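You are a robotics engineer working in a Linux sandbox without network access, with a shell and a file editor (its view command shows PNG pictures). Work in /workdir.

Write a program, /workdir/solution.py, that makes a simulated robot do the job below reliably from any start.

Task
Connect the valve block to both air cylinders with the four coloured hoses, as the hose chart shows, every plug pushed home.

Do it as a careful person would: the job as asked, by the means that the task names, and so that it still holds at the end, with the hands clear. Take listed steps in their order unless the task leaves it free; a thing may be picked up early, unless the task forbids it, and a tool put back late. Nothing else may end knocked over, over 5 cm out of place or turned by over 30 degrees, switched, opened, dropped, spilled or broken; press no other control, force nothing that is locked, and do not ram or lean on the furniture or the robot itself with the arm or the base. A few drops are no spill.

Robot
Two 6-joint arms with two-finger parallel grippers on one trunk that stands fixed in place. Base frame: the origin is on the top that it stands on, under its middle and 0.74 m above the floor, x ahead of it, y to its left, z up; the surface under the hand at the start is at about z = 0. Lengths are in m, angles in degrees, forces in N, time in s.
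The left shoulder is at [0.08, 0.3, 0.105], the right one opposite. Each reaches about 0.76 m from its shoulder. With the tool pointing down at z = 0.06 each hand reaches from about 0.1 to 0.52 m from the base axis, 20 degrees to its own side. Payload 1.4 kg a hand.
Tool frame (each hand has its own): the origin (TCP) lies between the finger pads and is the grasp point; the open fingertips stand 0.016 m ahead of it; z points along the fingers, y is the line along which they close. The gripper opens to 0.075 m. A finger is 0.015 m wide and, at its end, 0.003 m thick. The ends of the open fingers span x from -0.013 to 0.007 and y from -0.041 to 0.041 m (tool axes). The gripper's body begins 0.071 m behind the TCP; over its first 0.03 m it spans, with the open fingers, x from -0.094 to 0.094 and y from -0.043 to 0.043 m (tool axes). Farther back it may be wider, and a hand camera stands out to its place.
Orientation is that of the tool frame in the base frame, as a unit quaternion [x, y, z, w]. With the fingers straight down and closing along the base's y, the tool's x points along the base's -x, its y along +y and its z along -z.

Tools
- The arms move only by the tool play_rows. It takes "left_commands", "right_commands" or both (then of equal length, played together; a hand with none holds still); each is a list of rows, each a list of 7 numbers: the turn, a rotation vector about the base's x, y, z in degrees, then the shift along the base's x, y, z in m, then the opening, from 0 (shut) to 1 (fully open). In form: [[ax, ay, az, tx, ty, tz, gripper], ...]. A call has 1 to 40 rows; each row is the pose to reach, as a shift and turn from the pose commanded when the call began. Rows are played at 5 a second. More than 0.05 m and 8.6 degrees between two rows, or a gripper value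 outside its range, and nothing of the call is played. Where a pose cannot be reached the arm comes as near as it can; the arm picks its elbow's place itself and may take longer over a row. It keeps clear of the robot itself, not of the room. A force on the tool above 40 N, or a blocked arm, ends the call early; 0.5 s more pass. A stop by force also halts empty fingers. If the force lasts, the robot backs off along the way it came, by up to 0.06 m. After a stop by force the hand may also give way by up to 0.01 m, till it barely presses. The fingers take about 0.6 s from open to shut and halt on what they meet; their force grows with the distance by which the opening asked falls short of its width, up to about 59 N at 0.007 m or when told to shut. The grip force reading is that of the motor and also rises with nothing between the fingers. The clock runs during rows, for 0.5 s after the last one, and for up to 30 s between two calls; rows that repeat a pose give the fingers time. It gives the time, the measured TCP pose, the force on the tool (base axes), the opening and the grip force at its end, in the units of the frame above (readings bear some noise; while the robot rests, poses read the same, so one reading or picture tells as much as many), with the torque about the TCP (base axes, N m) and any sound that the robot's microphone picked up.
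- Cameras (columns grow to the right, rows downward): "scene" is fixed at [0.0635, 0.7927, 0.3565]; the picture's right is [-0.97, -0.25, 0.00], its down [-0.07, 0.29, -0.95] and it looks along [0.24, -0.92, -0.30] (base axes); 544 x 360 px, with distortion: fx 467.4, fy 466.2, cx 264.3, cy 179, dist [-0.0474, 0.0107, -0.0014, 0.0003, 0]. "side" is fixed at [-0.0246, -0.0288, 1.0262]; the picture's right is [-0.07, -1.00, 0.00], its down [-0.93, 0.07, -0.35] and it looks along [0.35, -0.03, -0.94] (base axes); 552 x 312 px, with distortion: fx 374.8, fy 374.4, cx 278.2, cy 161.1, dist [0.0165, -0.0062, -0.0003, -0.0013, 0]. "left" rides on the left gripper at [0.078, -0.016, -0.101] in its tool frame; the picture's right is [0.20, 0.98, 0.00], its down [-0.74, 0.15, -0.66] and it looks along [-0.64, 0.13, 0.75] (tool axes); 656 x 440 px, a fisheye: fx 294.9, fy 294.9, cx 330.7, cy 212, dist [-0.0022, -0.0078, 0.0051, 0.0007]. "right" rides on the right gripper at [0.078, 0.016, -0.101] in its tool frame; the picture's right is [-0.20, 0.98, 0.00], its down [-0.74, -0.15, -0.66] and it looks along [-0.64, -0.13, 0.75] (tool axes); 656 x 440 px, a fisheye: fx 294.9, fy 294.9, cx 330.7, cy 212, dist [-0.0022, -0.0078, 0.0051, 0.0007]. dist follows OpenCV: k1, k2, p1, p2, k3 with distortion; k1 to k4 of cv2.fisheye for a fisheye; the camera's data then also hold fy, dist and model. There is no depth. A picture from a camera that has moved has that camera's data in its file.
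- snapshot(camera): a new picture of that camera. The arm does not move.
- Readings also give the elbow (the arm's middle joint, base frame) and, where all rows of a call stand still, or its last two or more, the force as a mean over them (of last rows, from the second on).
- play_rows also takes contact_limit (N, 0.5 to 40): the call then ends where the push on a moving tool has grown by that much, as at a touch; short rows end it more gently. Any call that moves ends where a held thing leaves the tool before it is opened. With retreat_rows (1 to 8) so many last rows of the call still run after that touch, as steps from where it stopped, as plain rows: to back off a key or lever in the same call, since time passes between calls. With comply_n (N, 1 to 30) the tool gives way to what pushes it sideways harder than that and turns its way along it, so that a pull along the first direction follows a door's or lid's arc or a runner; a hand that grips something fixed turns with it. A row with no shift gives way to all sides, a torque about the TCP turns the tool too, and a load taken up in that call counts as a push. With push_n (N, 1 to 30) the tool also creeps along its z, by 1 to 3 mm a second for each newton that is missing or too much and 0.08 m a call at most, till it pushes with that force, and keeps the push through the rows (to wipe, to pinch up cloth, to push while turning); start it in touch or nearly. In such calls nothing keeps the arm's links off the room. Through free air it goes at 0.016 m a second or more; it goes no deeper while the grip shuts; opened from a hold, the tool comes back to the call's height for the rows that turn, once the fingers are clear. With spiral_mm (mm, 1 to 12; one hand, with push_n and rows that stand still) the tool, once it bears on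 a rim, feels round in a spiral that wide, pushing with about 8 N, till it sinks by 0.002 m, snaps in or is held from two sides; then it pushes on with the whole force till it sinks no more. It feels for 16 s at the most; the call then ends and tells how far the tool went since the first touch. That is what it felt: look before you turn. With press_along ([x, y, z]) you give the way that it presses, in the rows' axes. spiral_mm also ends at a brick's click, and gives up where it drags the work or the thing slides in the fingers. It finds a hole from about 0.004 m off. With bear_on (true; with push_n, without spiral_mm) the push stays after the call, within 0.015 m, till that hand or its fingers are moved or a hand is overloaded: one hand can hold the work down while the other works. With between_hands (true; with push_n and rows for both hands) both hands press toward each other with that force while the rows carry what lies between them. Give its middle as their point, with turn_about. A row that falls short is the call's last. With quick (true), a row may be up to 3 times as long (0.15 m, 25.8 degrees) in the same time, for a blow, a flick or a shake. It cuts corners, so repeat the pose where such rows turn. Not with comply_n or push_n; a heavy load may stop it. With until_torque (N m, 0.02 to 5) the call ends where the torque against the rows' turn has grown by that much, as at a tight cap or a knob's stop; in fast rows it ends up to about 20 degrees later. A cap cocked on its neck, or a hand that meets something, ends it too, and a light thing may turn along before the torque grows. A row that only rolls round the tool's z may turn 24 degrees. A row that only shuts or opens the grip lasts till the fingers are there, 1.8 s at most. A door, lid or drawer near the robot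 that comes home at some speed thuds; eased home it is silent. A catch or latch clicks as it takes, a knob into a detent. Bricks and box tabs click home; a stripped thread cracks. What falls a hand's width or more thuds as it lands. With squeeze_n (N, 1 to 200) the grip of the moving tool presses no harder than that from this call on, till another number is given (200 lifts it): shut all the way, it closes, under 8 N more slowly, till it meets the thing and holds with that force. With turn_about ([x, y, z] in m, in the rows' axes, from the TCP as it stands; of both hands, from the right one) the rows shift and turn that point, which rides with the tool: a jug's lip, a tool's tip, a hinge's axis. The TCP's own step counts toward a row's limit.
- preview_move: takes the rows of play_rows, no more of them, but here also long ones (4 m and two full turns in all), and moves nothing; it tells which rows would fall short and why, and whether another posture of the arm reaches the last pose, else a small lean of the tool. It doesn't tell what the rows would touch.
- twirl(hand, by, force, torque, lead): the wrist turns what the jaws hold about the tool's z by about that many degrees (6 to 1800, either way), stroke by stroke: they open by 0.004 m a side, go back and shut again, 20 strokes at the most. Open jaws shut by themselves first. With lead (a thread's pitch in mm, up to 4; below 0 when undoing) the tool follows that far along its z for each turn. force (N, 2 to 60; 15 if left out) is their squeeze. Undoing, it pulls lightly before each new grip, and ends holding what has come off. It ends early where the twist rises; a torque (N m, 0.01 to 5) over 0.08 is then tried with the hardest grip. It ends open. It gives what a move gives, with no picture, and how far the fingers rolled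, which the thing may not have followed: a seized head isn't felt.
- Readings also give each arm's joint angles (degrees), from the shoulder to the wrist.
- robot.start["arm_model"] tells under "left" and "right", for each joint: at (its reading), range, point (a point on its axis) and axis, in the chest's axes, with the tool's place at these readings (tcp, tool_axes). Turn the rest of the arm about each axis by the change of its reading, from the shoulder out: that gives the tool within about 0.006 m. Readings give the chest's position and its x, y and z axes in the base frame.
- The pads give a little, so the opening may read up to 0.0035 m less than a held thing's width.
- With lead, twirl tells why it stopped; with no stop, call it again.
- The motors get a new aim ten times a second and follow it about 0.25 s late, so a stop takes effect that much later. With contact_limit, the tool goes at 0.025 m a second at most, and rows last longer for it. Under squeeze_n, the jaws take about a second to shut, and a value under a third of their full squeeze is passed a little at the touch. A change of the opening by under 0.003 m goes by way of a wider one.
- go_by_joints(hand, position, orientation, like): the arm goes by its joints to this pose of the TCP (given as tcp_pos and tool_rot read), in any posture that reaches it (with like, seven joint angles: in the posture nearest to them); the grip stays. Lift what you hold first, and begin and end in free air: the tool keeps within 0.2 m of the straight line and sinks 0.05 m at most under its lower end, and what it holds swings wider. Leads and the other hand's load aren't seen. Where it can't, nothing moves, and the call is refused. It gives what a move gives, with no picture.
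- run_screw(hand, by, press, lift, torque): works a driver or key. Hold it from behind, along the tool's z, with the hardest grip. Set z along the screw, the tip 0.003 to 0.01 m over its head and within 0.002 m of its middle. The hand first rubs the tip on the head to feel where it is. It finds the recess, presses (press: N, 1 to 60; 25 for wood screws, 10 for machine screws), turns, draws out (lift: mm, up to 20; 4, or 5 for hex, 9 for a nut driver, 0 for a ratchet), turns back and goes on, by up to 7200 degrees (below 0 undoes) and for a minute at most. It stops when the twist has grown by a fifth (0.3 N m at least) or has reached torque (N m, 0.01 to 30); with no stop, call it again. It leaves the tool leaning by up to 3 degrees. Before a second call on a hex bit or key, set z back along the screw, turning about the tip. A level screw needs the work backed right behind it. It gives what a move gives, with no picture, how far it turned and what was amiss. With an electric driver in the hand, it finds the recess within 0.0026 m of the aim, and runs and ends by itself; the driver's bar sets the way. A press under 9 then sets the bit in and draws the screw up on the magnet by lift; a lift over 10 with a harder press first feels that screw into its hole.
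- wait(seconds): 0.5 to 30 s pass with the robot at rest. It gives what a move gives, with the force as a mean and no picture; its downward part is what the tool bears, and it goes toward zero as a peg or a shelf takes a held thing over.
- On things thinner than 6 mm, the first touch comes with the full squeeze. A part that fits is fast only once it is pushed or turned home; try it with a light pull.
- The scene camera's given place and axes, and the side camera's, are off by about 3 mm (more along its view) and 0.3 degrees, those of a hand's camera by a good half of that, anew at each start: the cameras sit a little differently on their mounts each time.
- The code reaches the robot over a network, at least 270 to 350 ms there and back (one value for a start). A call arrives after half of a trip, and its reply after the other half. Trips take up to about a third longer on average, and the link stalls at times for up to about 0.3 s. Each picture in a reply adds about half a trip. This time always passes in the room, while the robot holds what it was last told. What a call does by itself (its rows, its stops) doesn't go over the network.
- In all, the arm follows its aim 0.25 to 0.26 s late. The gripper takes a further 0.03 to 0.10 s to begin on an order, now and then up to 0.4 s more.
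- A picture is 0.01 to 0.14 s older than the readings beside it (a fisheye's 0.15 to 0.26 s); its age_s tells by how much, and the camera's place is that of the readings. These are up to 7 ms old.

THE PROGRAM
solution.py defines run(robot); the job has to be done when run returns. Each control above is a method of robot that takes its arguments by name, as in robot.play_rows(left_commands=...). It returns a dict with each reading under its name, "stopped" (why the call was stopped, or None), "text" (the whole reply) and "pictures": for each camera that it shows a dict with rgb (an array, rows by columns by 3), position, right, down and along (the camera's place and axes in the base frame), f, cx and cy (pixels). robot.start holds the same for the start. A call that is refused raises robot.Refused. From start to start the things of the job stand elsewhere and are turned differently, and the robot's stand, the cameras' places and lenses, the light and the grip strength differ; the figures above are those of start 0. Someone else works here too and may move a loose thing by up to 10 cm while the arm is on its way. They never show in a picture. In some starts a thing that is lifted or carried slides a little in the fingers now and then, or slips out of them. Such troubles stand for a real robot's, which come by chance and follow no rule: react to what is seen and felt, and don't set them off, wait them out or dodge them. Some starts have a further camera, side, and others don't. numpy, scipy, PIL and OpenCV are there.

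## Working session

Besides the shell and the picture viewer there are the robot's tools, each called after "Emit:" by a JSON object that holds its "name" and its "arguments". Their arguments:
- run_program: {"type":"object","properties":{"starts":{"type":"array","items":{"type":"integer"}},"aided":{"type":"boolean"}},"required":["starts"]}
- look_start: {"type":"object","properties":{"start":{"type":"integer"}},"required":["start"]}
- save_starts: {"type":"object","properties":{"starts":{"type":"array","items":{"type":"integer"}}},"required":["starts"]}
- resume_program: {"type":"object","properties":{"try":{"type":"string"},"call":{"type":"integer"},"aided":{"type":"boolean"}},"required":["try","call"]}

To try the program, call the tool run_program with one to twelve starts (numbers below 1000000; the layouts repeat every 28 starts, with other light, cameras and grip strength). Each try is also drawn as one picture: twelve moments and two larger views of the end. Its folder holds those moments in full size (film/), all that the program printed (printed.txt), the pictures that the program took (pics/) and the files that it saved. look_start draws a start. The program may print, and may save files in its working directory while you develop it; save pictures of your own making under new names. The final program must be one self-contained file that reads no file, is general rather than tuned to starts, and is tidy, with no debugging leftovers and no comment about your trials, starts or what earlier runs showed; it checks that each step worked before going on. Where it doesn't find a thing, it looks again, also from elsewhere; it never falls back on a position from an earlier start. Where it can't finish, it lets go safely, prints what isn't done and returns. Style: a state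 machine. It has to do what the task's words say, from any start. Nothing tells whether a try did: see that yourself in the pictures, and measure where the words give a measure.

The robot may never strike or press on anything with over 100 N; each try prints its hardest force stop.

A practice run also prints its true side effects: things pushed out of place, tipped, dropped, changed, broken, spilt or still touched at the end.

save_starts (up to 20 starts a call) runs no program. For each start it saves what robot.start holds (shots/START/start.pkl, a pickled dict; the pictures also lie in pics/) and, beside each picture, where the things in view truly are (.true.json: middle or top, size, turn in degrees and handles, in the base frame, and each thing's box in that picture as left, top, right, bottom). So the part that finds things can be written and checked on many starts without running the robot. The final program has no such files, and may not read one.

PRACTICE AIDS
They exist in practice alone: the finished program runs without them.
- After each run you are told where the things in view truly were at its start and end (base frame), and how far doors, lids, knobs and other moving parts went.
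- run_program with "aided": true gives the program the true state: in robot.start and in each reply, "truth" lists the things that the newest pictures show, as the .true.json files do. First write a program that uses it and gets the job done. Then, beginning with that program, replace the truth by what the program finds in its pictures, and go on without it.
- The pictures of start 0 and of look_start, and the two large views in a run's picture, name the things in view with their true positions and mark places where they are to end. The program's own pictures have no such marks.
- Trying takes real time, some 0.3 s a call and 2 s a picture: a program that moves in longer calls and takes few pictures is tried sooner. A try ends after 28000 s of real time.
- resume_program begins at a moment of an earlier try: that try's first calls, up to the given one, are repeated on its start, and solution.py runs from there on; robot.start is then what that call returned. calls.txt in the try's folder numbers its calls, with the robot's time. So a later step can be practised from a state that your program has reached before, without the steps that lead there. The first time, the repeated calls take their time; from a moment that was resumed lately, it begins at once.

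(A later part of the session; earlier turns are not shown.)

```bash
cd /workdir && cat src/f_plan.py src/e_arm.py
```

```text
# ---------------------------------------------------------------- planning

class Survey:
    """What is known of the table: the loose plugs, where hoses lie and where something tall stands."""

    GRID = Table.GRID
    TALL_Z = 0.055

    def __init__(self):
        self.plugs = []
        self.sharpness = np.zeros(self.GRID.shape[:2], np.float32)
        self.hoses = {colour: np.full_like(self.sharpness, 0.1) for colour in COLOURS}
        self.tall, self.tall_seen = np.ones_like(self.sharpness), np.zeros_like(self.sharpness)

    def value(self, grid_map, points):
        return sample(grid_map, ((points[..., :2] - self.GRID[0, 0, :2]) / Table.STEP)[..., ::-1])

    def age(self, moved_colour):
        """After a hose has been handled, newer pictures overrule all that is known."""
        self.plugs = [plug for plug in self.plugs if plug.colour != moved_colour]
        self.sharpness *= 0.01
        for plug in self.plugs:
            plug.sharpness *= 0.01

    def add(self, table):
        low, high = self.GRID * [1, 1, 0] + Z * 0.004, self.GRID * [1, 1, 0] + Z * self.TALL_Z
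        sharpness = table.sharpness(low)
        better = sharpness > self.sharpness
        self.sharpness[better] = sharpness[better]
        for colour in COLOURS:
            self.hoses[colour][better] = table.amount(colour, low[better])[0]
        amount, seen = table.amount("yellow", high)
        bulky = cv2.morphologyEx(cv2.morphologyEx(np.uint8(amount > 0.3), cv2.MORPH_CLOSE, disc(1)),
                                 cv2.MORPH_OPEN, disc(5))
        self.tall[cv2.erode(np.uint8(seen), disc(6)) > bulky] = 0
        self.tall_seen[bulky > 0] = 1
        self.add_plugs(table)

    def add_plugs(self, table):
        outline = np.array([[x, y, 0] for x in (-0.025, 0, 0.022) for y in (-0.012, 0.012)])
        self.plugs = [plug for plug in self.plugs
                      if table.sharpness(plug.pose.apply(outline)).min() < plug.sharpness + 0.02]
        for plug in table.plugs():
            plug.sharpness = float(table.sharpness(plug.pose.apply(outline)).mean())
            same = [other for other in self.plugs
                    if other.colour == plug.colour and np.linalg.norm(other.place - plug.place) < 0.02]
            if all(other.sharpness * other.score < plug.sharpness * plug.score for other in same):
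                self.plugs = [other for other in self.plugs if other not in same] + [plug]

    def near_tall(self, points, cells):
        return self.value(cv2.dilate(self.tall * self.tall_seen, disc(cells)), points) > 0.5

    def best_plugs(self, colour, count):
        """The surest loose plugs of a colour, from left to right."""
        plugs = [plug for plug in self.plugs if plug.colour == colour and not self.near_tall(plug.place, 3)]
        return sorted(sorted(plugs, key=lambda plug: -plug.score)[:count], key=lambda plug: -plug.place[1])

    def clutter(self, colour, points):
        """How much of other hoses lies at these points, along the last but one axis."""
        return self.value(np.max([self.hoses[other] for other in COLOURS if other != colour], 0), points).mean(-1)


def solid(corners):
    """Points all over a convex part."""
    return np.array([a + (b - a) * share for a, b in combinations(corners, 2) for share in np.linspace(0, 1, 6)])


@dataclass(frozen=True)
class Grasp:
    """How a plug is taken: the tool's lean, how far behind the sleeve's middle, and which way round."""
    lean: float
    back: float = 0.004
    reverse: bool = False

    @property
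    def on_hose(self):
        return self.back > 2 * SLEEVE_HALF

    def tool(self, plug_pose):
        R = tool_turn(yaw_of(plug_pose) + np.pi * self.reverse, self.lean * DEG)
        place = plug_pose.apply(-X * self.back)
        return Pose(R, place - Z * (SLEEVE_RADIUS + R[2] @ FINGER[0]))


@dataclass
class Errand:
    """An arm takes a plug to a port, or, with no port, lays it down at a spot."""
    arm: Arm
    plug: Plug
    grasp: Grasp
    port: str = None
    spot: Pose = None
    tries: int = 0


class Planner:
    """Chooses the next errand. Hoses keep their U shape: the plugs of one never pass each other."""

    HAND = np.vstack([solid(FINGER + Y * GRASP_OPENING / 2) * [1, sign, 1] for sign in (-1, 1)]
                     + [solid(BODY), solid(CAMERA)])
    FOOTPRINT = np.array([[x, y, 0] for x in np.linspace(-0.012, 0.012, 7) for y in np.linspace(-0.016, 0.016, 9)])
    PLUGGING_GRASPS = {Grasp(20): 0.0, Grasp(15): 0.1, Grasp(26): 0.1, Grasp(20, 0.01): 0.25}
    SHIFTING_GRASPS = {**PLUGGING_GRASPS, Grasp(6): 0.3, Grasp(34): 0.3, Grasp(10, -0.008): 0.4,
                       Grasp(10, 0.042): 0.8, Grasp(20, 0.055): 0.9,
                       Grasp(8, 0.0, True): 0.8, Grasp(8, 0.045, True): 1.2}
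    NARROWEST, WIDEST = 0.045, 0.29

    def __init__(self, job):
        self.job, self.survey = job, job.survey
        self.failures = []

    def collides(self, tool, taken):
        """Whether the open hand would touch the plate, the chart, a plugged-in plug or anything tall."""
        points, plate = tool.apply(self.HAND), self.job.plate
        low = np.vstack([plate.low, *(port_mouth(port) - [0.045, 0.008, 0.008] for port in taken), [0.09, -1, 0]])
        high = np.vstack([plate.high, *(port_mouth(port) + [0.0, 0.008, 0.008] for port in taken), [1, 1, 1]])
        if ((points[:, None] > low - 0.0015) & (points[:, None] < high + 0.0015)).all(2).any():
            return True
        return bool(self.survey.near_tall(points[(points[:, 2] < 0.078) & (points[:, 0] < 0)], 4).any())

    def can_go(self, arm, tool, taken):
        return not self.collides(tool, taken) and arm.reaches(tool, tool.at_height(0.11))

    def grasp_cost(self, plug, grasp):
        clutter = self.survey.clutter(plug.colour, plug.pose.apply(self.FOOTPRINT - X * grasp.back))
        failed = [1.0 if other == grasp else 0.3 for colour, place, other in self.failures
                  if colour == plug.colour and np.linalg.norm(place - plug.place) < 0.025]
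        return self.SHIFTING_GRASPS[grasp] + 4 * float(clutter) + sum(failed)

    def takings(self, plug, grasps):
        """The arms and grasps that can take a plug, with their costs, the best first."""
        found = []
        for cost, grasp in sorted(((self.grasp_cost(plug, g), g) for g in grasps), key=lambda pair: pair[0]):
            for arm in self.job.arms.values():
                if self.can_go(arm, grasp.tool(plug.pose), self.job.plugged):
                    stretch = np.linalg.norm(arm.joints(grasp.tool(plug.pose), arm.chain.home) - arm.chain.home)
                    found.append((cost + 0.1 * stretch + 0.05 * (arm is not self.job.arm), arm, grasp))
        return sorted(found, key=lambda taking: taking[0])

    def untidiness(self, places, port, partner):
        """The cost of bringing a plug to these places while its partner stays where it is."""
        if partner is None:
            return np.zeros(places.shape[:-1])
        place, partner_port = partner
        aside = (places[..., 1] - place[1]) * np.sign(PORT_Y[port] - PORT_Y[partner_port])
        apart = np.linalg.norm(places[..., :2] - place[:2], axis=-1)
        return 40 * np.maximum(self.NARROWEST - aside, 0) + 25 * np.maximum(apart - self.WIDEST, 0)

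    def in_the_way(self, port, plug):
        """The other loose plugs that could not be taken any more once this port is filled."""
        return [other for other in self.job.loose_plugs() if other is not plug and other.place[0] > -0.1
                and self.collides(Grasp(20).tool(other.pose), [port])
                and not self.collides(Grasp(20).tool(other.pose), [])]

    def plugging(self, plug, port, partner):
        for cost, arm, grasp in self.takings(plug, self.PLUGGING_GRASPS):
            if self.can_go(arm, grasp.tool(in_port(port, HOME_DEPTH)), self.job.plugged):
                cost += float(self.untidiness(in_port(port, 0).p, port, partner))
                return cost + 3 * len(self.in_the_way(port, plug)), Errand(arm, plug, grasp, port)
        return np.inf, None

    def spots(self, plug, port, partner, eager):
        """Free places for a plug with their costs, the best first; if eager, near to its port."""
        places = np.stack(np.meshgrid(np.arange(-0.25, -0.085, 0.01), np.arange(-0.3, 0.301, 0.01), SLEEVE_RADIUS),
                          -1).reshape(-1, 3)
        moved = np.linalg.norm(places - plug.place, axis=1)
        cost = 6 * self.survey.clutter(plug.colour, places[:, None] + self.FOOTPRINT * [2.5, 1.4, 1])
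        cost += self.untidiness(places, port, partner) + 2 * np.abs(places[:, 0] + 0.13) + 2 * (moved < 0.04)
        cost += 8 * np.abs(places[:, 1] - PORT_Y[port]) if eager else 5 * moved
        for other in self.job.loose_plugs():
            if other is not plug:
                cost += 40 * np.maximum(0.05 - np.linalg.norm(places - other.place, axis=1), 0)
        return [(cost[k], places[k]) for k in np.argsort(cost)[:240:3]]

    def laying(self, arm, plug, grasp, spots):
        """The best of these spots at which this arm can lay the plug down, with its cost."""
        for yaw in np.radians([0, 40, -40, 80, -80]):
            for cost, place in spots:
                if self.can_go(arm, grasp.tool(plug_pose(place, yaw)), self.job.plugged):
                    return cost + abs(yaw), plug_pose(place, yaw)
        return np.inf, None

    def shifting(self, plug, port, partner, eager):
        spots, best, arms = self.spots(plug, port, partner, eager), (np.inf, None), []
        for cost, arm, grasp in self.takings(plug, self.SHIFTING_GRASPS):
            if arm not in arms:
                spot_cost, spot = self.laying(arm, plug, grasp, spots)
                best = min(best, (cost + spot_cost, Errand(arm, plug, grasp, spot=spot)), key=lambda o: o[0])
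                arms += [arm] if spot else []
        return best

    def jobs(self, colour):
        """For each loose plug of a colour: its port, and the place and port of its partner."""
        plugs, ports = self.job.loose_plugs(colour), self.job.free_ports(colour)
        if len(plugs) == 2:
            return [(plugs[k], ports[k], (plugs[1 - k].place, ports[1 - k])) for k in range(2)]
        return [(plug, min(ports, key=lambda port: abs(PORT_Y[port] - plug.place[1])), None) for plug in plugs]

    def options(self, colour):
        """The errands that bring a hose on, with their costs."""
        options = []
        for plug, port, partner in self.jobs(colour):
            options.append(self.plugging(plug, port, partner))
            if options[-1][0] < 1:
                continue
            cost, errand = self.shifting(plug, port, partner, True)
            options.append((cost + 2 - 8 * abs(plug.place[1] - PORT_Y[port]) + 1.2, errand))
            for other in self.in_the_way(port, plug):
                their_job = next(job for job in self.jobs(other.colour) if job[0] is other)
                cost, errand = self.shifting(*their_job, False)
                options.append((cost + 1.5, errand))
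        return options

    def choose(self):
        """The cheapest errand; hoses with the least way to go come first."""
        ways = {colour: max(abs(plug.place[1] - PORT_Y[port]) for plug, port, _ in self.jobs(colour))
                for colour in COLOURS if self.jobs(colour)}
        best = (np.inf, None)
        for colour in sorted(ways, key=ways.get):
            wait = 10 * ways[colour]
            if wait < best[0]:
                best = min([best] + [(cost + wait, errand) for cost, errand in self.options(colour)],
                           key=lambda option: option[0])
        return best[1]


# ---------------------------------------------------------------- arms

class Calibration:
    """Kalman filter over the plate's place and the errors of each arm's joints and hand."""

    PARTS = ("offset", "slack", "sag", "play", "hand")
    PLAY = np.array([0.08, 0.1, 0.12, 0.25, 0.2, 0.2]) * DEG

    def __init__(self):
        mean, spread = np.zeros((2, len(self.PARTS), 6))
        mean[1:3] = np.radians([[-0.08, 0, 0, 0, 0, 0], [0, -2, -1, -1.5, 0, 0]])
        spread[:3] = np.radians([[0.8, 0.6, 0.5, 3, 3, 3], [0.08] + [0.12] * 5, [0, 1.3, 1.5, 4, 4, 0]])
        spread[3:] = self.PLAY, [0.2 * DEG] * 3 + [0.001] * 3
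        self.state = np.r_[np.zeros(4), mean.ravel(), mean.ravel()]
        self.covariance = np.diag(np.r_[0.04, 0.04, 0.003, 6 * DEG, spread.ravel(), spread.ravel()] ** 2)

    def part(self, side, name):
        first = 4 + 6 * (len(self.PARTS) * SIDES.index(side) + self.PARTS.index(name))
        return slice(first, first + 6)

    def plate(self, state=None):
        state = self.state if state is None else state
        return Pose(turn(Z * state[3]), state[:3])

    def place_plate(self, pose):
        self.state[:4] = *pose.p[:2], 0.0, np.arctan2(pose.R[1, 0], pose.R[0, 0])

    def joint_error(self, arm, q, state=None):
        state = self.state if state is None else state
        offset, slack, sag, play = (state[self.part(arm.side, name)] for name in self.PARTS[:4])
        return offset + slack * arm.way + sag * arm.chain.torques(q, Z, -0.12 * Z) + play

    def hand(self, arm, state=None):
        state = self.state if state is None else state
        return IDENTITY.moved(state[self.part(arm.side, "hand")])

    def tool(self, arm, q, state=None):
        true_q = q + self.joint_error(arm, q, state)
        return self.plate(state).inverse() @ arm.chain.forward(true_q)[0] @ self.hand(arm, state)

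    def predict(self, arm):
        """The camera's pose, its slopes against the state, and its covariance."""
        camera = arm.tool @ arm.mount
        G = np.zeros((6, len(self.state)))
        for k in np.r_[:4, self.part(arm.side, "offset").start:self.part(arm.side, "hand").stop]:
            state = self.state.copy()
            state[k] += 1e-5
            G[:, k] = (self.tool(arm, arm.q, state) @ arm.mount).step_from(camera) / 1e-5
        noise = np.diag([0.05 * DEG] * 3 + [0.0002] * 3) ** 2
        return camera, G, G @ self.covariance @ G.T + noise

    def correct(self, arm, fit):
        before = self.state.copy()
        for _ in range(2):
            camera, G, covariance = self.predict(arm)
            gain = self.covariance @ G.T @ np.linalg.inv(covariance)
            self.state = before + gain @ (fit.camera.step_from(camera) + G @ (self.state - before))
        self.covariance -= gain @ (covariance - np.linalg.inv(fit.info)) @ gain.T

    def loosen(self, side, travel):
        """The play that the last picture showed fades as the joints move on."""
        play = self.part(side, "play")
        keep = np.ones(len(self.state))
        keep[play] = np.exp(-np.abs(travel) / (12 * DEG))
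        self.state *= keep
        self.covariance *= np.outer(keep, keep)
        self.covariance[play, play] += np.diag((1 - keep[play] ** 2) * self.PLAY ** 2)


class Friction:
    """Per joint, the lead of the command over the joint: bias + band * way of the last motion."""

    def __init__(self):
        self.state = np.c_[np.zeros(6), [0.25, 0.75, 0.7, 0.7, 0.6, 0.4]] * DEG
        self.covariance = np.tile(np.diag([0.3 * DEG, 0.3 * DEG]) ** 2, (6, 1, 1))

    def lead(self, way):
        return self.state[:, 0] + self.state[:, 1] * way

    def learn(self, lead, way, moved):
        self.covariance += np.diag([0.05 * DEG, 0.02 * DEG]) ** 2
        for j in np.flatnonzero(moved & (np.abs(way) > 0.99)):
            h = np.array([1.0, way[j]])
            gain = self.covariance[j] @ h / (h @ self.covariance[j] @ h + (0.06 * DEG) ** 2)
            self.state[j] += gain * (lead[j] - h @ self.state[j])
            self.covariance[j] -= np.outer(gain, h @ self.covariance[j])


class OutOfReach(Exception):
    """The arm can't get to a pose."""


def eased(count):
    """Shares of a way, one a row, that start and end slowly."""
    shares = np.arange(1, count + 1) / count
    return shares ** 2 * (3 - 2 * shares)


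class Arm:
    def __init__(self, robot, side, calibration):
        self.robot, self.side, self.calibration = robot, side, calibration
        self.chain = Chain(robot.start, side)
        self.q, self.stopped, self.snapped = self.chain.home, False, False
        self.read(robot.start)
        picture = robot.start["pictures"][side]
        self.mount = measured_mount(View(picture, self.read_tool.inverse() @ camera_pose(picture), self.opening))
        self.command = self.read_tool
        self.aim = self.opening
        self.way = np.zeros(6)
        self.friction = Friction()

    def read(self, reply):
        turned = Rotation.from_quat(reply[self.side + "_tool_rot"]).as_matrix()
        self.read_tool = Pose(turned, reply[self.side + "_tcp_pos"])
        seed = np.radians(reply[self.side + "_joint angles"])[self.chain.used]
        q = self.chain.solve(self.read_tool, seed)
        self.q = seed if q is None else q
        self.opening = reply[self.side + "_gripper_width"]
        self.force = np.array(reply[self.side + "_ft_force"])
        self.snapped |= "snap" in reply.get("text", "")
        self.reply = reply

    @property
    def tool(self):
        return self.calibration.tool(self, self.q)

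    def joints(self, tool, seed=None):
        """The joint readings that put the tool at this pose of the plate's frame, or None."""
        goal = self.calibration.plate() @ tool @ self.calibration.hand(self).inverse()
        q = self.chain.solve(goal, self.q if seed is None else seed)
        if q is None:
            return None
        return q - self.calibration.joint_error(self, q - self.calibration.joint_error(self, q))

    def clearance(self, q):
        """By how much the fingers and the camera keep their distance from the robot's own feet."""
        points = self.chain.forward(q)[0].apply([[0, 0, 0], [0.094, 0, -0.085]])
        if points[1, 2] > 0.2:
            return np.inf
        return (np.linalg.norm(points[:, None, :2] - FEET, axis=-1).min(1) - [0.15, 0.085]).min()

    def reaches(self, *tools):
        """Whether the arm gets to these poses with room to spare."""
        solutions = (self.joints(tool, self.chain.home) for tool in tools)
        return all(self.chain.margin(q) > 5 * DEG and self.clearance(q) > 0.012 for q in solutions)

    def line(self, goal, speed, start=None, seed=None):
        """Joint readings, one a row, that ease the tool along a straight line at this top speed."""
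        start = start or self.tool
        step = goal.step_from(start)
        length = max(np.linalg.norm(step[3:]), 0.2 * np.linalg.norm(step[:3]))
        count = int(np.ceil(1.5 * length / (0.2 * speed))) + 1
        path, q = [], self.q if seed is None else seed
        for share in eased(count):
            q = self.joints(start.moved(step * share), q)
            if self.chain.margin(q) < 2 * DEG:
                raise OutOfReach
            path.append(q)
        return path

    def play(self, path, opening=None, push=None, rest=1, free=True, **options):
        """Takes the joints through these readings, leading each one by its friction."""
        if opening is not None:
            self.aim = opening
        before, last, poses = self.q, self.q, [self.command]
        for k, q in enumerate(path):
            self.way = np.clip(self.way + (q - last) / (0.03 * DEG), -1, 1)
            commanded = q + self.friction.lead(self.way) + (0 if push is None else push[k])
            step = self.chain.forward(commanded)[0].step_from(poses[-1])
            count = 1 + int(max(np.linalg.norm(step[:3]) / (8.4 * DEG), np.linalg.norm(step[3:]) / 0.049))
            poses += [poses[-1].moved(step * (n + 1) / count) for n in range(count)]
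            last = q
        poses = poses[1:] + poses[-1:] * rest
        while poses:
            part, poses = poses[:40], poses[40:]
            steps = [pose.step_from(self.command) for pose in part]
            rows = [[*np.degrees(s[:3]).tolist(), *s[3:].tolist(), min(1.0, self.aim / FULL_OPENING)] for s in steps]
            self.read(self.robot.play_rows(**{self.side + "_commands": rows}, **options))
            self.command = part[-1]
            self.stopped = bool(self.reply["stopped"]) or "out of reach" in self.reply["text"]
            if self.stopped:
                self.command, free = self.read_tool, False
                break
        self.calibration.loosen(self.side, self.q - before)
        if path and free:
            self.friction.learn(commanded - self.q, self.way, np.abs(self.q - before) > 0.08 * DEG)

    def swing(self, goal, opening=None):
        """Goes to these joint readings in an arch through free air."""
        if self.chain.margin(goal) < 2 * DEG:
            raise OutOfReach
        distance = np.linalg.norm(self.chain.forward(goal)[0].p - self.read_tool.p)
        count = int(max(distance, 0.25 * np.abs(goal - self.q).max()) / 0.016) + 3
        arch = -np.eye(6)[1] * min(0.4 * distance, 5 * DEG)
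        self.play([self.q + (goal - self.q) * s + arch * 4 * s * (1 - s) for s in eased(count)], opening)
        if self.stopped:
            raise OutOfReach

    def swing_to(self, tool, opening):
        self.swing(self.joints(tool, self.chain.home), opening)

    def rise(self, z):
        """Takes the hand straight up to this height, or else by the shoulder alone."""
        if self.tool.p[2] > z - 0.01:
            return
        try:
            self.move(self.tool.shifted(-X * 0.005).at_height(z), free=False)
        except OutOfReach:
            step = np.eye(6)[1] * (z - self.tool.p[2]) / self.chain.forward(self.q)[1][5, 1]
            self.play([self.q + step * share for share in eased(8)], free=False)

    def route(self, goals, speed):
        path, start = [], self.tool
        for goal in goals:
            path += self.line(goal, speed, start, path[-1] if path else None)
            start = goal
        return path

    def move(self, *goals, speed=0.1, **options):
        self.play(self.route(goals, speed), **options)

    def settle(self, goal, tolerance, tries=3):
        """Steps toward a near pose until the tool is there to within a tolerance for each axis."""
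        for _ in range(tries):
            if (np.abs(self.tool.p - goal.p) < tolerance).all():
                break
            self.move(goal, speed=0.03)

    def press(self, tools, point, forces, **options):
        """Aims at poses while the soft joints are wound up to exert forces at a point, one of each a row."""
        path, to_base = [self.joints(tool) for tool in tools], self.calibration.plate().R
        if any(q is None for q in path):
            raise OutOfReach
        leads = [self.chain.torques(q, to_base @ force, point) / STIFFNESS for q, force in zip(path, forces)]
        self.play(path, push=leads, free=False, comply_n=30, **options)

    def grip(self, opening):
        self.play([], opening, rest=4)

    def snapshot(self):
        picture = self.robot.snapshot(camera=self.side)["pictures"][self.side]
        return View(picture, self.mount, self.opening)
```

```bash
cd /workdir && cat src/a_geom.py src/b_view.py src/c_plate.py
```

```text
"""Connects the valve block to both air cylinders with four hoses, as the hose chart shows.

All task poses are in the plate's frame: the origin is on the table under the middle of the
row of port mouths, x points into the ports, y to the left, z up. The hand cameras see the
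plate in nearly every picture, and a Kalman filter turns that into each arm's true pose.
"""
from contextlib import suppress
from dataclasses import dataclass
from enum import Enum, auto
from itertools import combinations

import cv2
import numpy as np
from scipy.spatial.transform import Rotation

X, Y, Z = np.eye(3)
DEG = np.pi / 180
SIDES = ("left", "right")

# The test plate.
PORT_Y = {"A": 0.225, "B": 0.145, "1": 0.054, "2": 0.018,
          "3": -0.018, "4": -0.054, "C": -0.145, "D": -0.225}
PORT_Z = 0.036
BORE_RADIUS = 0.00345
FACE_X, BACK_X = 0.0097, 0.054
FOOT_Z, TOP_Z = 0.0066, 0.0654

# The plugs: a coloured sleeve with a metal tip ahead and a nut behind. Hues are relative to grey.
SLEEVE_RADIUS, SLEEVE_HALF, TIP_END = 0.0075, 0.015, 0.027
HOME_DEPTH = 0.013
HUES = {"red": (0.91, -0.43, -0.48), "yellow": (0.44, 0.2, -0.64), "blue": (-0.32, -0.04, 0.36)}
COLOURS = (*HUES, "black")

# The arms and grippers.
STIFFNESS = np.array([80.0, 80.0, 80.0, 10.0, 10.0, 10.0])
FULL_OPENING = 0.075
GRASP_OPENING = 0.023
FINGER = np.array([[8, 0, 17], [8, 3, 17], [-6, 0, 17], [-6, 3, 17], [8, 6, -18], [-19, 0, -1],
                   [-38, 0, -26], [8, 23, -50], [8, 24, -72], [-46, 0, -52], [8, 0, -72],
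                   [-46, 0, -72]]) / 1000
FINGER_EDGES = np.array([[[-10.3, 0.1, 10.7], [-34.3, 1.3, -16]], [[6.2, 2.7, 14.8], [6.1, 7.1, -9.9]],
                         [[6.2, 11, -20.1], [6.2, 20.3, -42.8]]]) / 1000
BODY = np.array([[x, y, -0.071] for x in (-0.046, 0.012) for y in (-0.044, 0.044)])
CAMERA = np.array([[x, y, -0.085] for x in (0.05, 0.094) for y in (-0.033, 0.033)])
FEET = np.array([[0.0, 0.0], [0.06, 0.3], [0.06, -0.3]])


# ---------------------------------------------------------------- geometry

def turn(vector):
    return cv2.Rodrigues(np.asarray(vector, float))[0]


def turn_vector(matrix):
    return Rotation.from_matrix(matrix).as_rotvec()


def nearest_turn(matrix):
    left, _, right = np.linalg.svd(matrix)
    return left @ right


def unit(vector):
    return vector / (np.linalg.norm(vector, axis=-1, keepdims=True) + 1e-12)


def wrap(angle):
    return (angle + np.pi) % (2 * np.pi) - np.pi


def heading(yaw, pitch=0.0):
    """Unit vector with this yaw that rises by this pitch."""
    return np.array([np.cos(yaw) * np.cos(pitch), np.sin(yaw) * np.cos(pitch), np.sin(pitch)])


def tool_turn(yaw, lean):
    """Fingers down, closing across the heading, their tips leaning forward along it."""
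    return turn(Z * yaw) @ turn(-Y * lean) @ np.diag([-1.0, 1.0, -1.0])


class Pose:
    def __init__(self, R, p):
        self.R, self.p = R, np.asarray(p, float)

    def __matmul__(self, other):
        return Pose(self.R @ other.R, self.R @ other.p + self.p)

    def inverse(self):
        return Pose(self.R.T, -self.R.T @ self.p)

    def apply(self, points):
        return np.asarray(points) @ self.R.T + self.p

    def local(self, points):
        return (np.asarray(points) - self.p) @ self.R

    def moved(self, step):
        """This pose turned about its own origin by step[:3] and shifted by step[3:]."""
        return Pose(turn(step[:3]) @ self.R, self.p + step[3:])

    def shifted(self, shift):
        return Pose(self.R, self.p + shift)

    def at_height(self, z):
        return Pose(self.R, np.r_[self.p[:2], z])

    def step_from(self, other):
        return np.r_[turn_vector(self.R @ other.R.T), self.p - other.p]


IDENTITY = Pose(np.eye(3), np.zeros(3))


class Chain:
    """Kinematics of one arm in the base frame."""

    def __init__(self, start, side):
        model = start["arm_model"][side]
        chest = Pose(np.array(start["chest axes"]).T, start["chest position"])
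        self.used = [i for i, axis in enumerate(model["axis"]) if np.linalg.norm(axis) > 0.5]
        self.axes = unit(np.array(model["axis"])[self.used] @ chest.R.T)
        self.points = chest.apply(np.array(model["point"])[self.used])
        self.home = np.radians(model["at"])[self.used]
        self.range = np.radians(model["range"])[self.used]
        self.tool = chest @ Pose(nearest_turn(np.array(model["tool_axes"]).T), model["tcp"])

    def forward(self, q):
        """The tool's pose and its Jacobian (turn, then shift)."""
        link, axes, points = IDENTITY, [], []
        for axis, point, angle in zip(self.axes, self.points, q - self.home):
            axes.append(link.R @ axis)
            points.append(link.apply(point))
            R = turn(axis * angle)
            link = link @ Pose(R, point - R @ point)
        tool, axes = link @ self.tool, np.array(axes)
        return tool, np.vstack([axes.T, np.cross(axes, tool.p - np.array(points)).T])

    def solve(self, goal, seed):
        q = np.array(seed, float)
        for _ in range(30):
            tool, J = self.forward(q)
            error = goal.step_from(tool)
            if np.abs(error).max() < 1e-5:
                return np.r_[q[:5], wrap(q[5])]
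            step = np.linalg.solve(J.T @ J + 1e-6 * np.eye(6), J.T @ error)
            q += step * min(1.0, 0.4 / np.abs(step).max())
        return None

    def torques(self, q, force, point):
        """Joint torques that exert this force (base axes) at this point of the tool's frame."""
        tool, J = self.forward(q)
        return J.T @ np.r_[np.cross(tool.R @ point, force), force]

    def margin(self, q):
        """The least angle by which a joint is clear of its end."""
        if q is None:
            return -np.pi
        return min((q - self.range[:, 0]).min(), (self.range[:, 1] - q).min())


# ---------------------------------------------------------------- pictures

def camera_pose(picture):
    axes = np.array([picture["right"], picture["down"], picture["along"]]).T
    return Pose(nearest_turn(axes), picture["position"])


def sample(image, pixels):
    """Bilinear samples of an image at an array of pixels of any shape."""
    shape, count = pixels.shape[:-1], int(np.prod(pixels.shape[:-1]))
    grid = np.zeros((count // 1024 + 1, 1024, 2), np.float32)
    grid.reshape(-1, 2)[:count] = pixels.reshape(-1, 2)
    values = cv2.remap(image, grid, None, cv2.INTER_LINEAR)
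    return values.reshape((-1,) + image.shape[2:])[:count].reshape(shape + image.shape[2:])


def disc(radius):
    return cv2.getStructuringElement(cv2.MORPH_ELLIPSE, (2 * radius + 1, 2 * radius + 1))


class View:
    """One picture of a hand's fisheye camera, with the gripper masked out."""

    def __init__(self, picture, mount, opening):
        self.rgb = picture["rgb"].astype(np.float32)
        self.focal = np.array([picture["f"], picture.get("fy", picture["f"])], np.float32)
        self.centre = np.array([picture["cx"], picture["cy"]], np.float32)
        self.dist = [float(k) for k in picture["dist"]]
        self.size = np.array(self.rgb.shape[1::-1])
        self.mount, self.opening = mount, opening
        self.camera = None
        self.anchored = False
        self.fingers = self.finger_mask()
        self.free = (cv2.dilate(self.fingers | self.rim_mask(), disc(5)) == 0).astype(np.float32)
        self.gradients = {}

    def pixel(self, points):
        """Pixels of points in the camera's frame."""
        radius = np.hypot(points[..., 0], points[..., 1]) + 1e-9
        angle = np.arctan2(radius, points[..., 2])
        scale = angle * self.stretch(angle) / radius
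        return points[..., :2] * scale[..., None] * self.focal + self.centre

    def stretch(self, angle):
        k, square = self.dist, angle * angle
        return 1 + square * (k[0] + square * (k[1] + square * (k[2] + square * k[3])))

    def ray(self, pixels):
        flat = (np.asarray(pixels, float) - self.centre) / self.focal
        radius = np.linalg.norm(flat, axis=-1, keepdims=True) + 1e-9
        angle = radius
        for _ in range(4):
            angle = radius / self.stretch(angle)
        return np.concatenate([flat * np.sin(angle) / radius, np.cos(angle)], -1)

    def project(self, points, camera=None):
        return self.pixel((camera or self.camera).local(points))

    def slopes(self, points, camera):
        """How the pixels of points change as the points shift: shape (n, 2, 3)."""
        here = self.project(points, camera)
        return np.stack([self.project(points + 1e-5 * e, camera) - here for e in (X, Y, Z)], -1) / 1e-5

    def camera_slopes(self, points, camera):
        """How the pixels of points change as the camera turns and shifts: shape (n, 2, 6)."""
        slopes = self.slopes(points, camera)
        return np.concatenate([np.cross(slopes, (points - camera.p)[:, None]), -slopes], -1)

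    def fill_hull(self, mask, points, camera):
        pixels = self.project(points, camera).round().astype(np.int32)
        cv2.fillConvexPoly(mask, cv2.convexHull(pixels), 1)

    def finger_mask(self):
        mask = np.zeros(self.rgb.shape[:2], np.uint8)
        for sign in (-1, 1):
            self.fill_hull(mask, (FINGER + Y * (self.opening / 2 + 0.001)) * [1, sign, 1], self.mount)
        return mask

    def rim_mask(self):
        """The gripper's body and the black rim of the picture."""
        mask = np.zeros(self.rgb.shape[:2], np.uint8)
        body = [[x, y, z] for x in (-0.04, 0.012) for y in np.linspace(-0.044, 0.044, 5)
                for z in (-0.064, -0.11)]
        self.fill_hull(mask, np.array(body), self.mount)
        rows, columns = np.indices(mask.shape)
        mask[np.hypot(columns - self.centre[0], rows - self.centre[1]) > self.size[0] / 2 - 3] = 1
        mask[[0, -1]] = mask[:, [0, -1]] = 1
        return mask

    def is_free(self, pixels):
        return sample(self.free, pixels) > 0.5

    def gradient(self, blur, mix=(0.45, 0.45, 0.1)):
        """Brightness gradient as a share of the brightness around, so that shade doesn't matter."""
        if (blur, mix) not in self.gradients:
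            grey = self.rgb @ np.float32(mix)
            smooth = cv2.GaussianBlur(grey, (0, 0), blur)
            level = 8 * (cv2.GaussianBlur(grey, (0, 0), blur + 3) + 12)
            self.gradients[blur, mix] = np.dstack([cv2.Sobel(smooth, -1, 1, 0) / level,
                                                   cv2.Sobel(smooth, -1, 0, 1) / level])
        return self.gradients[blur, mix]

    def edges(self, points, along, bright, camera):
        """Pixels and dark-to-bright normals of edges, given the way along each and its bright side."""
        pixels = self.project(points, camera)
        normals = unit((self.project(points + 1e-4 * along, camera) - pixels)[:, ::-1] * [1, -1])
        bright = self.project(points + 1e-4 * bright, camera) - pixels
        return pixels, normals * np.sign((normals * bright).sum(1, keepdims=True))


def best_edges(strength, offsets, floor):
    """Per row of edge strengths along a normal: the offset of the best peak and its weight."""
    inner = strength[:, 1:-1]
    peak = (inner >= strength[:, :-2]) & (inner > strength[:, 2:]) & (inner > floor)
    score = peak * np.minimum(inner, 6 * floor) * np.exp(-0.72 * (offsets[1:-1] / offsets[-1]) ** 2)
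    k, rows = score.argmax(1) + 1, np.arange(len(strength))
    before, top, after = strength[rows, k - 1], strength[rows, k], strength[rows, k + 1]
    fraction = 0.5 * (before - after) / np.minimum(before - 2 * top + after, -1e-9)
    found = score.max(1) > 0
    offset = offsets[k] + fraction * (offsets[1] - offsets[0])
    return np.where(found, offset, 0), found * np.clip(top / (3 * floor), 0, 1)


def seek_edges(gradient, pixels, normals, reach, floor):
    offsets = np.arange(-reach, reach + 0.01, 0.5)
    line = pixels[:, None] + offsets[:, None] * normals[:, None]
    return best_edges((sample(gradient, line) * normals[:, None]).sum(-1), offsets, floor)


def robust_step(J, offset, weight, prior_info, prior_error, reach, noise):
    """The step that takes model edges onto found ones, with its information and residuals."""
    step = np.zeros(J.shape[1])
    for k in range(6):
        scale = max(0.7, 0.5 * reach * 0.75 ** k)
        w = weight / (1 + ((offset - J @ step) / scale) ** 2) ** 2 / noise ** 2
        info = (J.T * w) @ J + prior_info
        step = np.linalg.solve(info, (J.T * w) @ offset - prior_info @ prior_error)
    return step, info, offset - J @ step


class CameraFit:
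    """A camera's pose, its information matrix, and the count and share of model edges that were found."""

    def __init__(self, camera, info=None, count=0, share=0.0):
        self.camera, self.info, self.count, self.share = camera, info, count, share
        self.quality = count * share


def fit_camera(view, camera, points, pixels, normals, prior, prior_info, reach):
    """One step of the camera's pose toward the edges found within reach of a model's."""
    offset, weight = seek_edges(view.gradient(0.7), pixels, normals, reach, 0.035)
    J = np.einsum("nk,nkj->nj", normals, view.camera_slopes(points, camera))
    step, info, residual = robust_step(J, offset, weight, prior_info, camera.step_from(prior), reach, 0.9)
    good = (weight > 0) & (np.abs(residual) < 1)
    return CameraFit(camera.moved(step), info, good.sum(), good.mean())


def measured_mount(view):
    """The camera's pose in the tool's frame, from the outlines of the wide open fingers."""
    edges = [((a + (b - a) * share + Y * view.opening / 2) * [1, sign, 1], unit(b - a) * [1, sign, 1], Y * sign * bright)
             for sign in (-1, 1) for (a, b), bright in zip(FINGER_EDGES, (-1, 1, 1)) for share in np.linspace(0, 1, 8)]
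    points, along, bright = (np.array(column) for column in zip(*edges))
    info = np.diag(np.r_[[0.2 * DEG] * 3, [0.003] * 3] ** -2.0)
    fit = CameraFit(view.mount)
    for reach in (12, 8, 5, 3, 2):
        fit = fit_camera(view, fit.camera, points, *view.edges(points, along, bright, fit.camera), view.mount, info, reach)
    return fit.camera if fit.share > 0.6 else view.mount


# ---------------------------------------------------------------- the test plate

def port_mouth(port):
    return np.array([0.0, PORT_Y[port], PORT_Z])


def in_port(port, depth):
    """The pose of a plug whose tip is this deep in a port."""
    return Pose(np.eye(3), port_mouth(port) + X * (depth - TIP_END))


class Plate:
    """Edge model of the plate: dark end caps and solenoids, white labels and port bores."""

    def __init__(self):
        self.edges, self.boxes = [], []
        for port, y in PORT_Y.items():
            for angle in np.arange(12) * 30 * DEG:
                out = Y * np.cos(angle) + Z * np.sin(angle)
                self.add_edge(port_mouth(port) + out * BORE_RADIUS, np.cross(X, out), out, -X, port=port)
            if port.isalpha():
                self.add_dark_box([FACE_X, y - 0.0122, FOOT_Z], [BACK_X, y + 0.0122, TOP_Z], (8, 5, 10))
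                self.add_label(np.array([FACE_X, y, 0.05605]), Y * 0.0083, Z * 0.0077)
                self.boxes.append(([0.001, y - 0.009, PORT_Z - 0.009], [FACE_X, y + 0.009, PORT_Z + 0.009]))
        for low, high in ((0.0066, 0.066), (-0.066, -0.0066)):
            self.add_dark_box([0.0285, low, TOP_Z], [0.0518, high, 0.0823], (4, 12, 4))
        for left, right in ("AB", "CD"):
            self.boxes.append(([0.014, PORT_Y[right], 0.012], [0.05, PORT_Y[left], 0.06]))
        self.boxes.append(([FACE_X, -0.074, FOOT_Z], [BACK_X, 0.074, TOP_Z]))
        self.point, self.along, self.bright, self.face, self.other_face, self.port = (
            np.array(column) for column in zip(*self.edges))
        self.outline = self.other_face.any(1)
        self.low, self.high = (np.array(corners) for corners in zip(*self.boxes))

    def add_edge(self, point, along, bright, face, other_face=(0, 0, 0), port=""):
        self.edges.append((point, along, bright, face, other_face, port))

    def add_label(self, middle, half_width, half_height):
        for out, along in ((half_width, half_height), (half_height, half_width)):
            for sign in (-1, 1):
                for share in (-0.6, -0.2, 0.2, 0.6):
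                    self.add_edge(middle + sign * out + share * along, unit(along), -sign * unit(out), -X)

    def add_dark_box(self, low, high, counts):
        self.boxes.append((low, high))
        middle, half = np.add(low, high) / 2, np.subtract(high, low) / 2
        for a, count in enumerate(counts):
            along, first, second = np.roll(np.eye(3), -a, 0)
            for face in (first, -first):
                for other in (second, -second):
                    for share in np.linspace(-1, 1, count + 2)[1:-1]:
                        self.add_edge(middle + half * (face + other + share * along),
                                      along, face + other, face, other)

    def covers(self, points, eye):
        """Whether a part of the plate lies between each point and the eye."""
        way = (eye - points)[:, None] + 1e-9
        a, b = (self.low + 6e-4 - points[:, None]) / way, (self.high - 6e-4 - points[:, None]) / way
        enter, leave = np.minimum(a, b).max(2), np.maximum(a, b).min(2)
        return ((leave > enter) & (leave > 0)).any(1)

    def visible(self, view, camera, taken=()):
        """Indices, pixels and dark-to-bright normals of the edges that face this camera."""
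        to_eye = unit(camera.p - self.point)
        first, second = (to_eye * self.face).sum(1), (to_eye * self.other_face).sum(1)
        outline = (first * second < 0) & (np.abs(first) > 0.03) & (np.abs(second) > 0.03)
        index = np.flatnonzero(np.where(self.outline, outline, first > 0.25) & ~np.isin(self.port, list(taken)))
        index = index[~self.covers(self.point[index], camera.p)]
        return index, *view.edges(self.point[index], self.along[index], self.bright[index], camera)

    def refine(self, view, camera, prior, prior_info, taken):
        fit = CameraFit(camera)
        for reach in (8, 5, 3, 2, 2):
            index, pixels, normals = self.visible(view, fit.camera, taken)
            free = view.is_free(pixels)
            if free.sum() < 30:
                return CameraFit(camera)
            fit = fit_camera(view, fit.camera, self.point[index[free]], pixels[free], normals[free], prior, prior_info, reach)
        return fit

    def likely_turns(self, view, camera, span, count=3):
        """The camera, turned by up to span, in the ways that best lay the model on the picture."""
        index, pixels, normals = self.visible(view, camera)
        inside = np.flatnonzero((np.abs(pixels - view.centre) < view.size / 2 + 20).all(1))[::2]
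        if len(inside) < 10:
            return []
        J = view.camera_slopes(self.point[index[inside]], camera)[:, :, :3] @ camera.R
        fine, coarse = (np.linspace(-span, span, 2 * int(span / (step * DEG)) + 3) for step in (0.6, 1.4))
        turns = np.stack(np.meshgrid(fine, fine, coarse), -1).reshape(-1, 3)
        found = sample(view.gradient(2.0) * view.free[..., None],
                       pixels[inside] + np.einsum("nkj,gj->gnk", J, turns))
        score = np.clip((found * normals[inside]).sum(-1), -0.03, 0.08).sum(1)
        cameras = []
        for _ in range(count):
            best = turns[score.argmax()]
            cameras.append(Pose(camera.R @ turn(best), camera.p))
            score[np.linalg.norm((turns - best) * [1, 1, 0.4], axis=1) < 1.5 * DEG] = -np.inf
        return cameras

    def locate(self, view, prior, covariance, taken=()):
        """The camera's pose near a prior one."""
        info = np.linalg.inv(covariance)
        fit = self.refine(view, prior, prior, info, taken)
        if fit.share > 0.8:
            return fit
        span = np.clip(2.5 * np.sqrt(np.diag(covariance)[:3].max()), 2.5 * DEG, 8 * DEG)
        others = [self.refine(view, camera, prior, info, taken) for camera in self.likely_turns(view, prior, span)]
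        return max([fit] + others, key=lambda f: f.quality)

    def search(self, view, read_camera):
        """The camera's pose in the plate's frame, wherever the plate stands ahead of the robot."""
        gradient = view.gradient(3.5) * view.free[..., None]
        grid = np.stack(np.meshgrid(np.arange(0.3, 0.64, 0.01), np.arange(-0.3, 0.3, 0.007), 0.0), -1).reshape(-1, 3)
        guesses = []
        for tilt in np.array([-4, 0, 4]) * DEG:
            camera = Pose(read_camera.R @ turn(X * tilt), read_camera.p)
            origins = camera.local(grid).astype(np.float32)
            for yaw in np.arange(-66, 67, 3) * DEG:
                middle = Pose(turn(Z * yaw), grid.mean(0)).inverse() @ camera
                index, _, normals = self.visible(view, middle)
                few = np.flatnonzero(self.outline[index])[::5]
                points = origins[:, None] + (self.point[index[few]] @ middle.R).astype(np.float32)
                score = np.clip((sample(gradient, view.pixel(points)) * normals[few]).sum(-1), -0.02, 0.05).sum(1)
                guesses.append((score.max(), Pose(turn(Z * yaw), grid[score.argmax()]).inverse() @ camera))
        covariance = np.diag([2 * DEG] * 3 + [0.03] * 3) ** 2
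        best = CameraFit(None)
        for _, camera in sorted(guesses, key=lambda guess: -guess[0])[:12]:
            best = max(best, self.locate(view, camera, covariance), key=lambda f: f.quality)
            if best.share > 0.85 and best.count > 120:
                break
        return best
```

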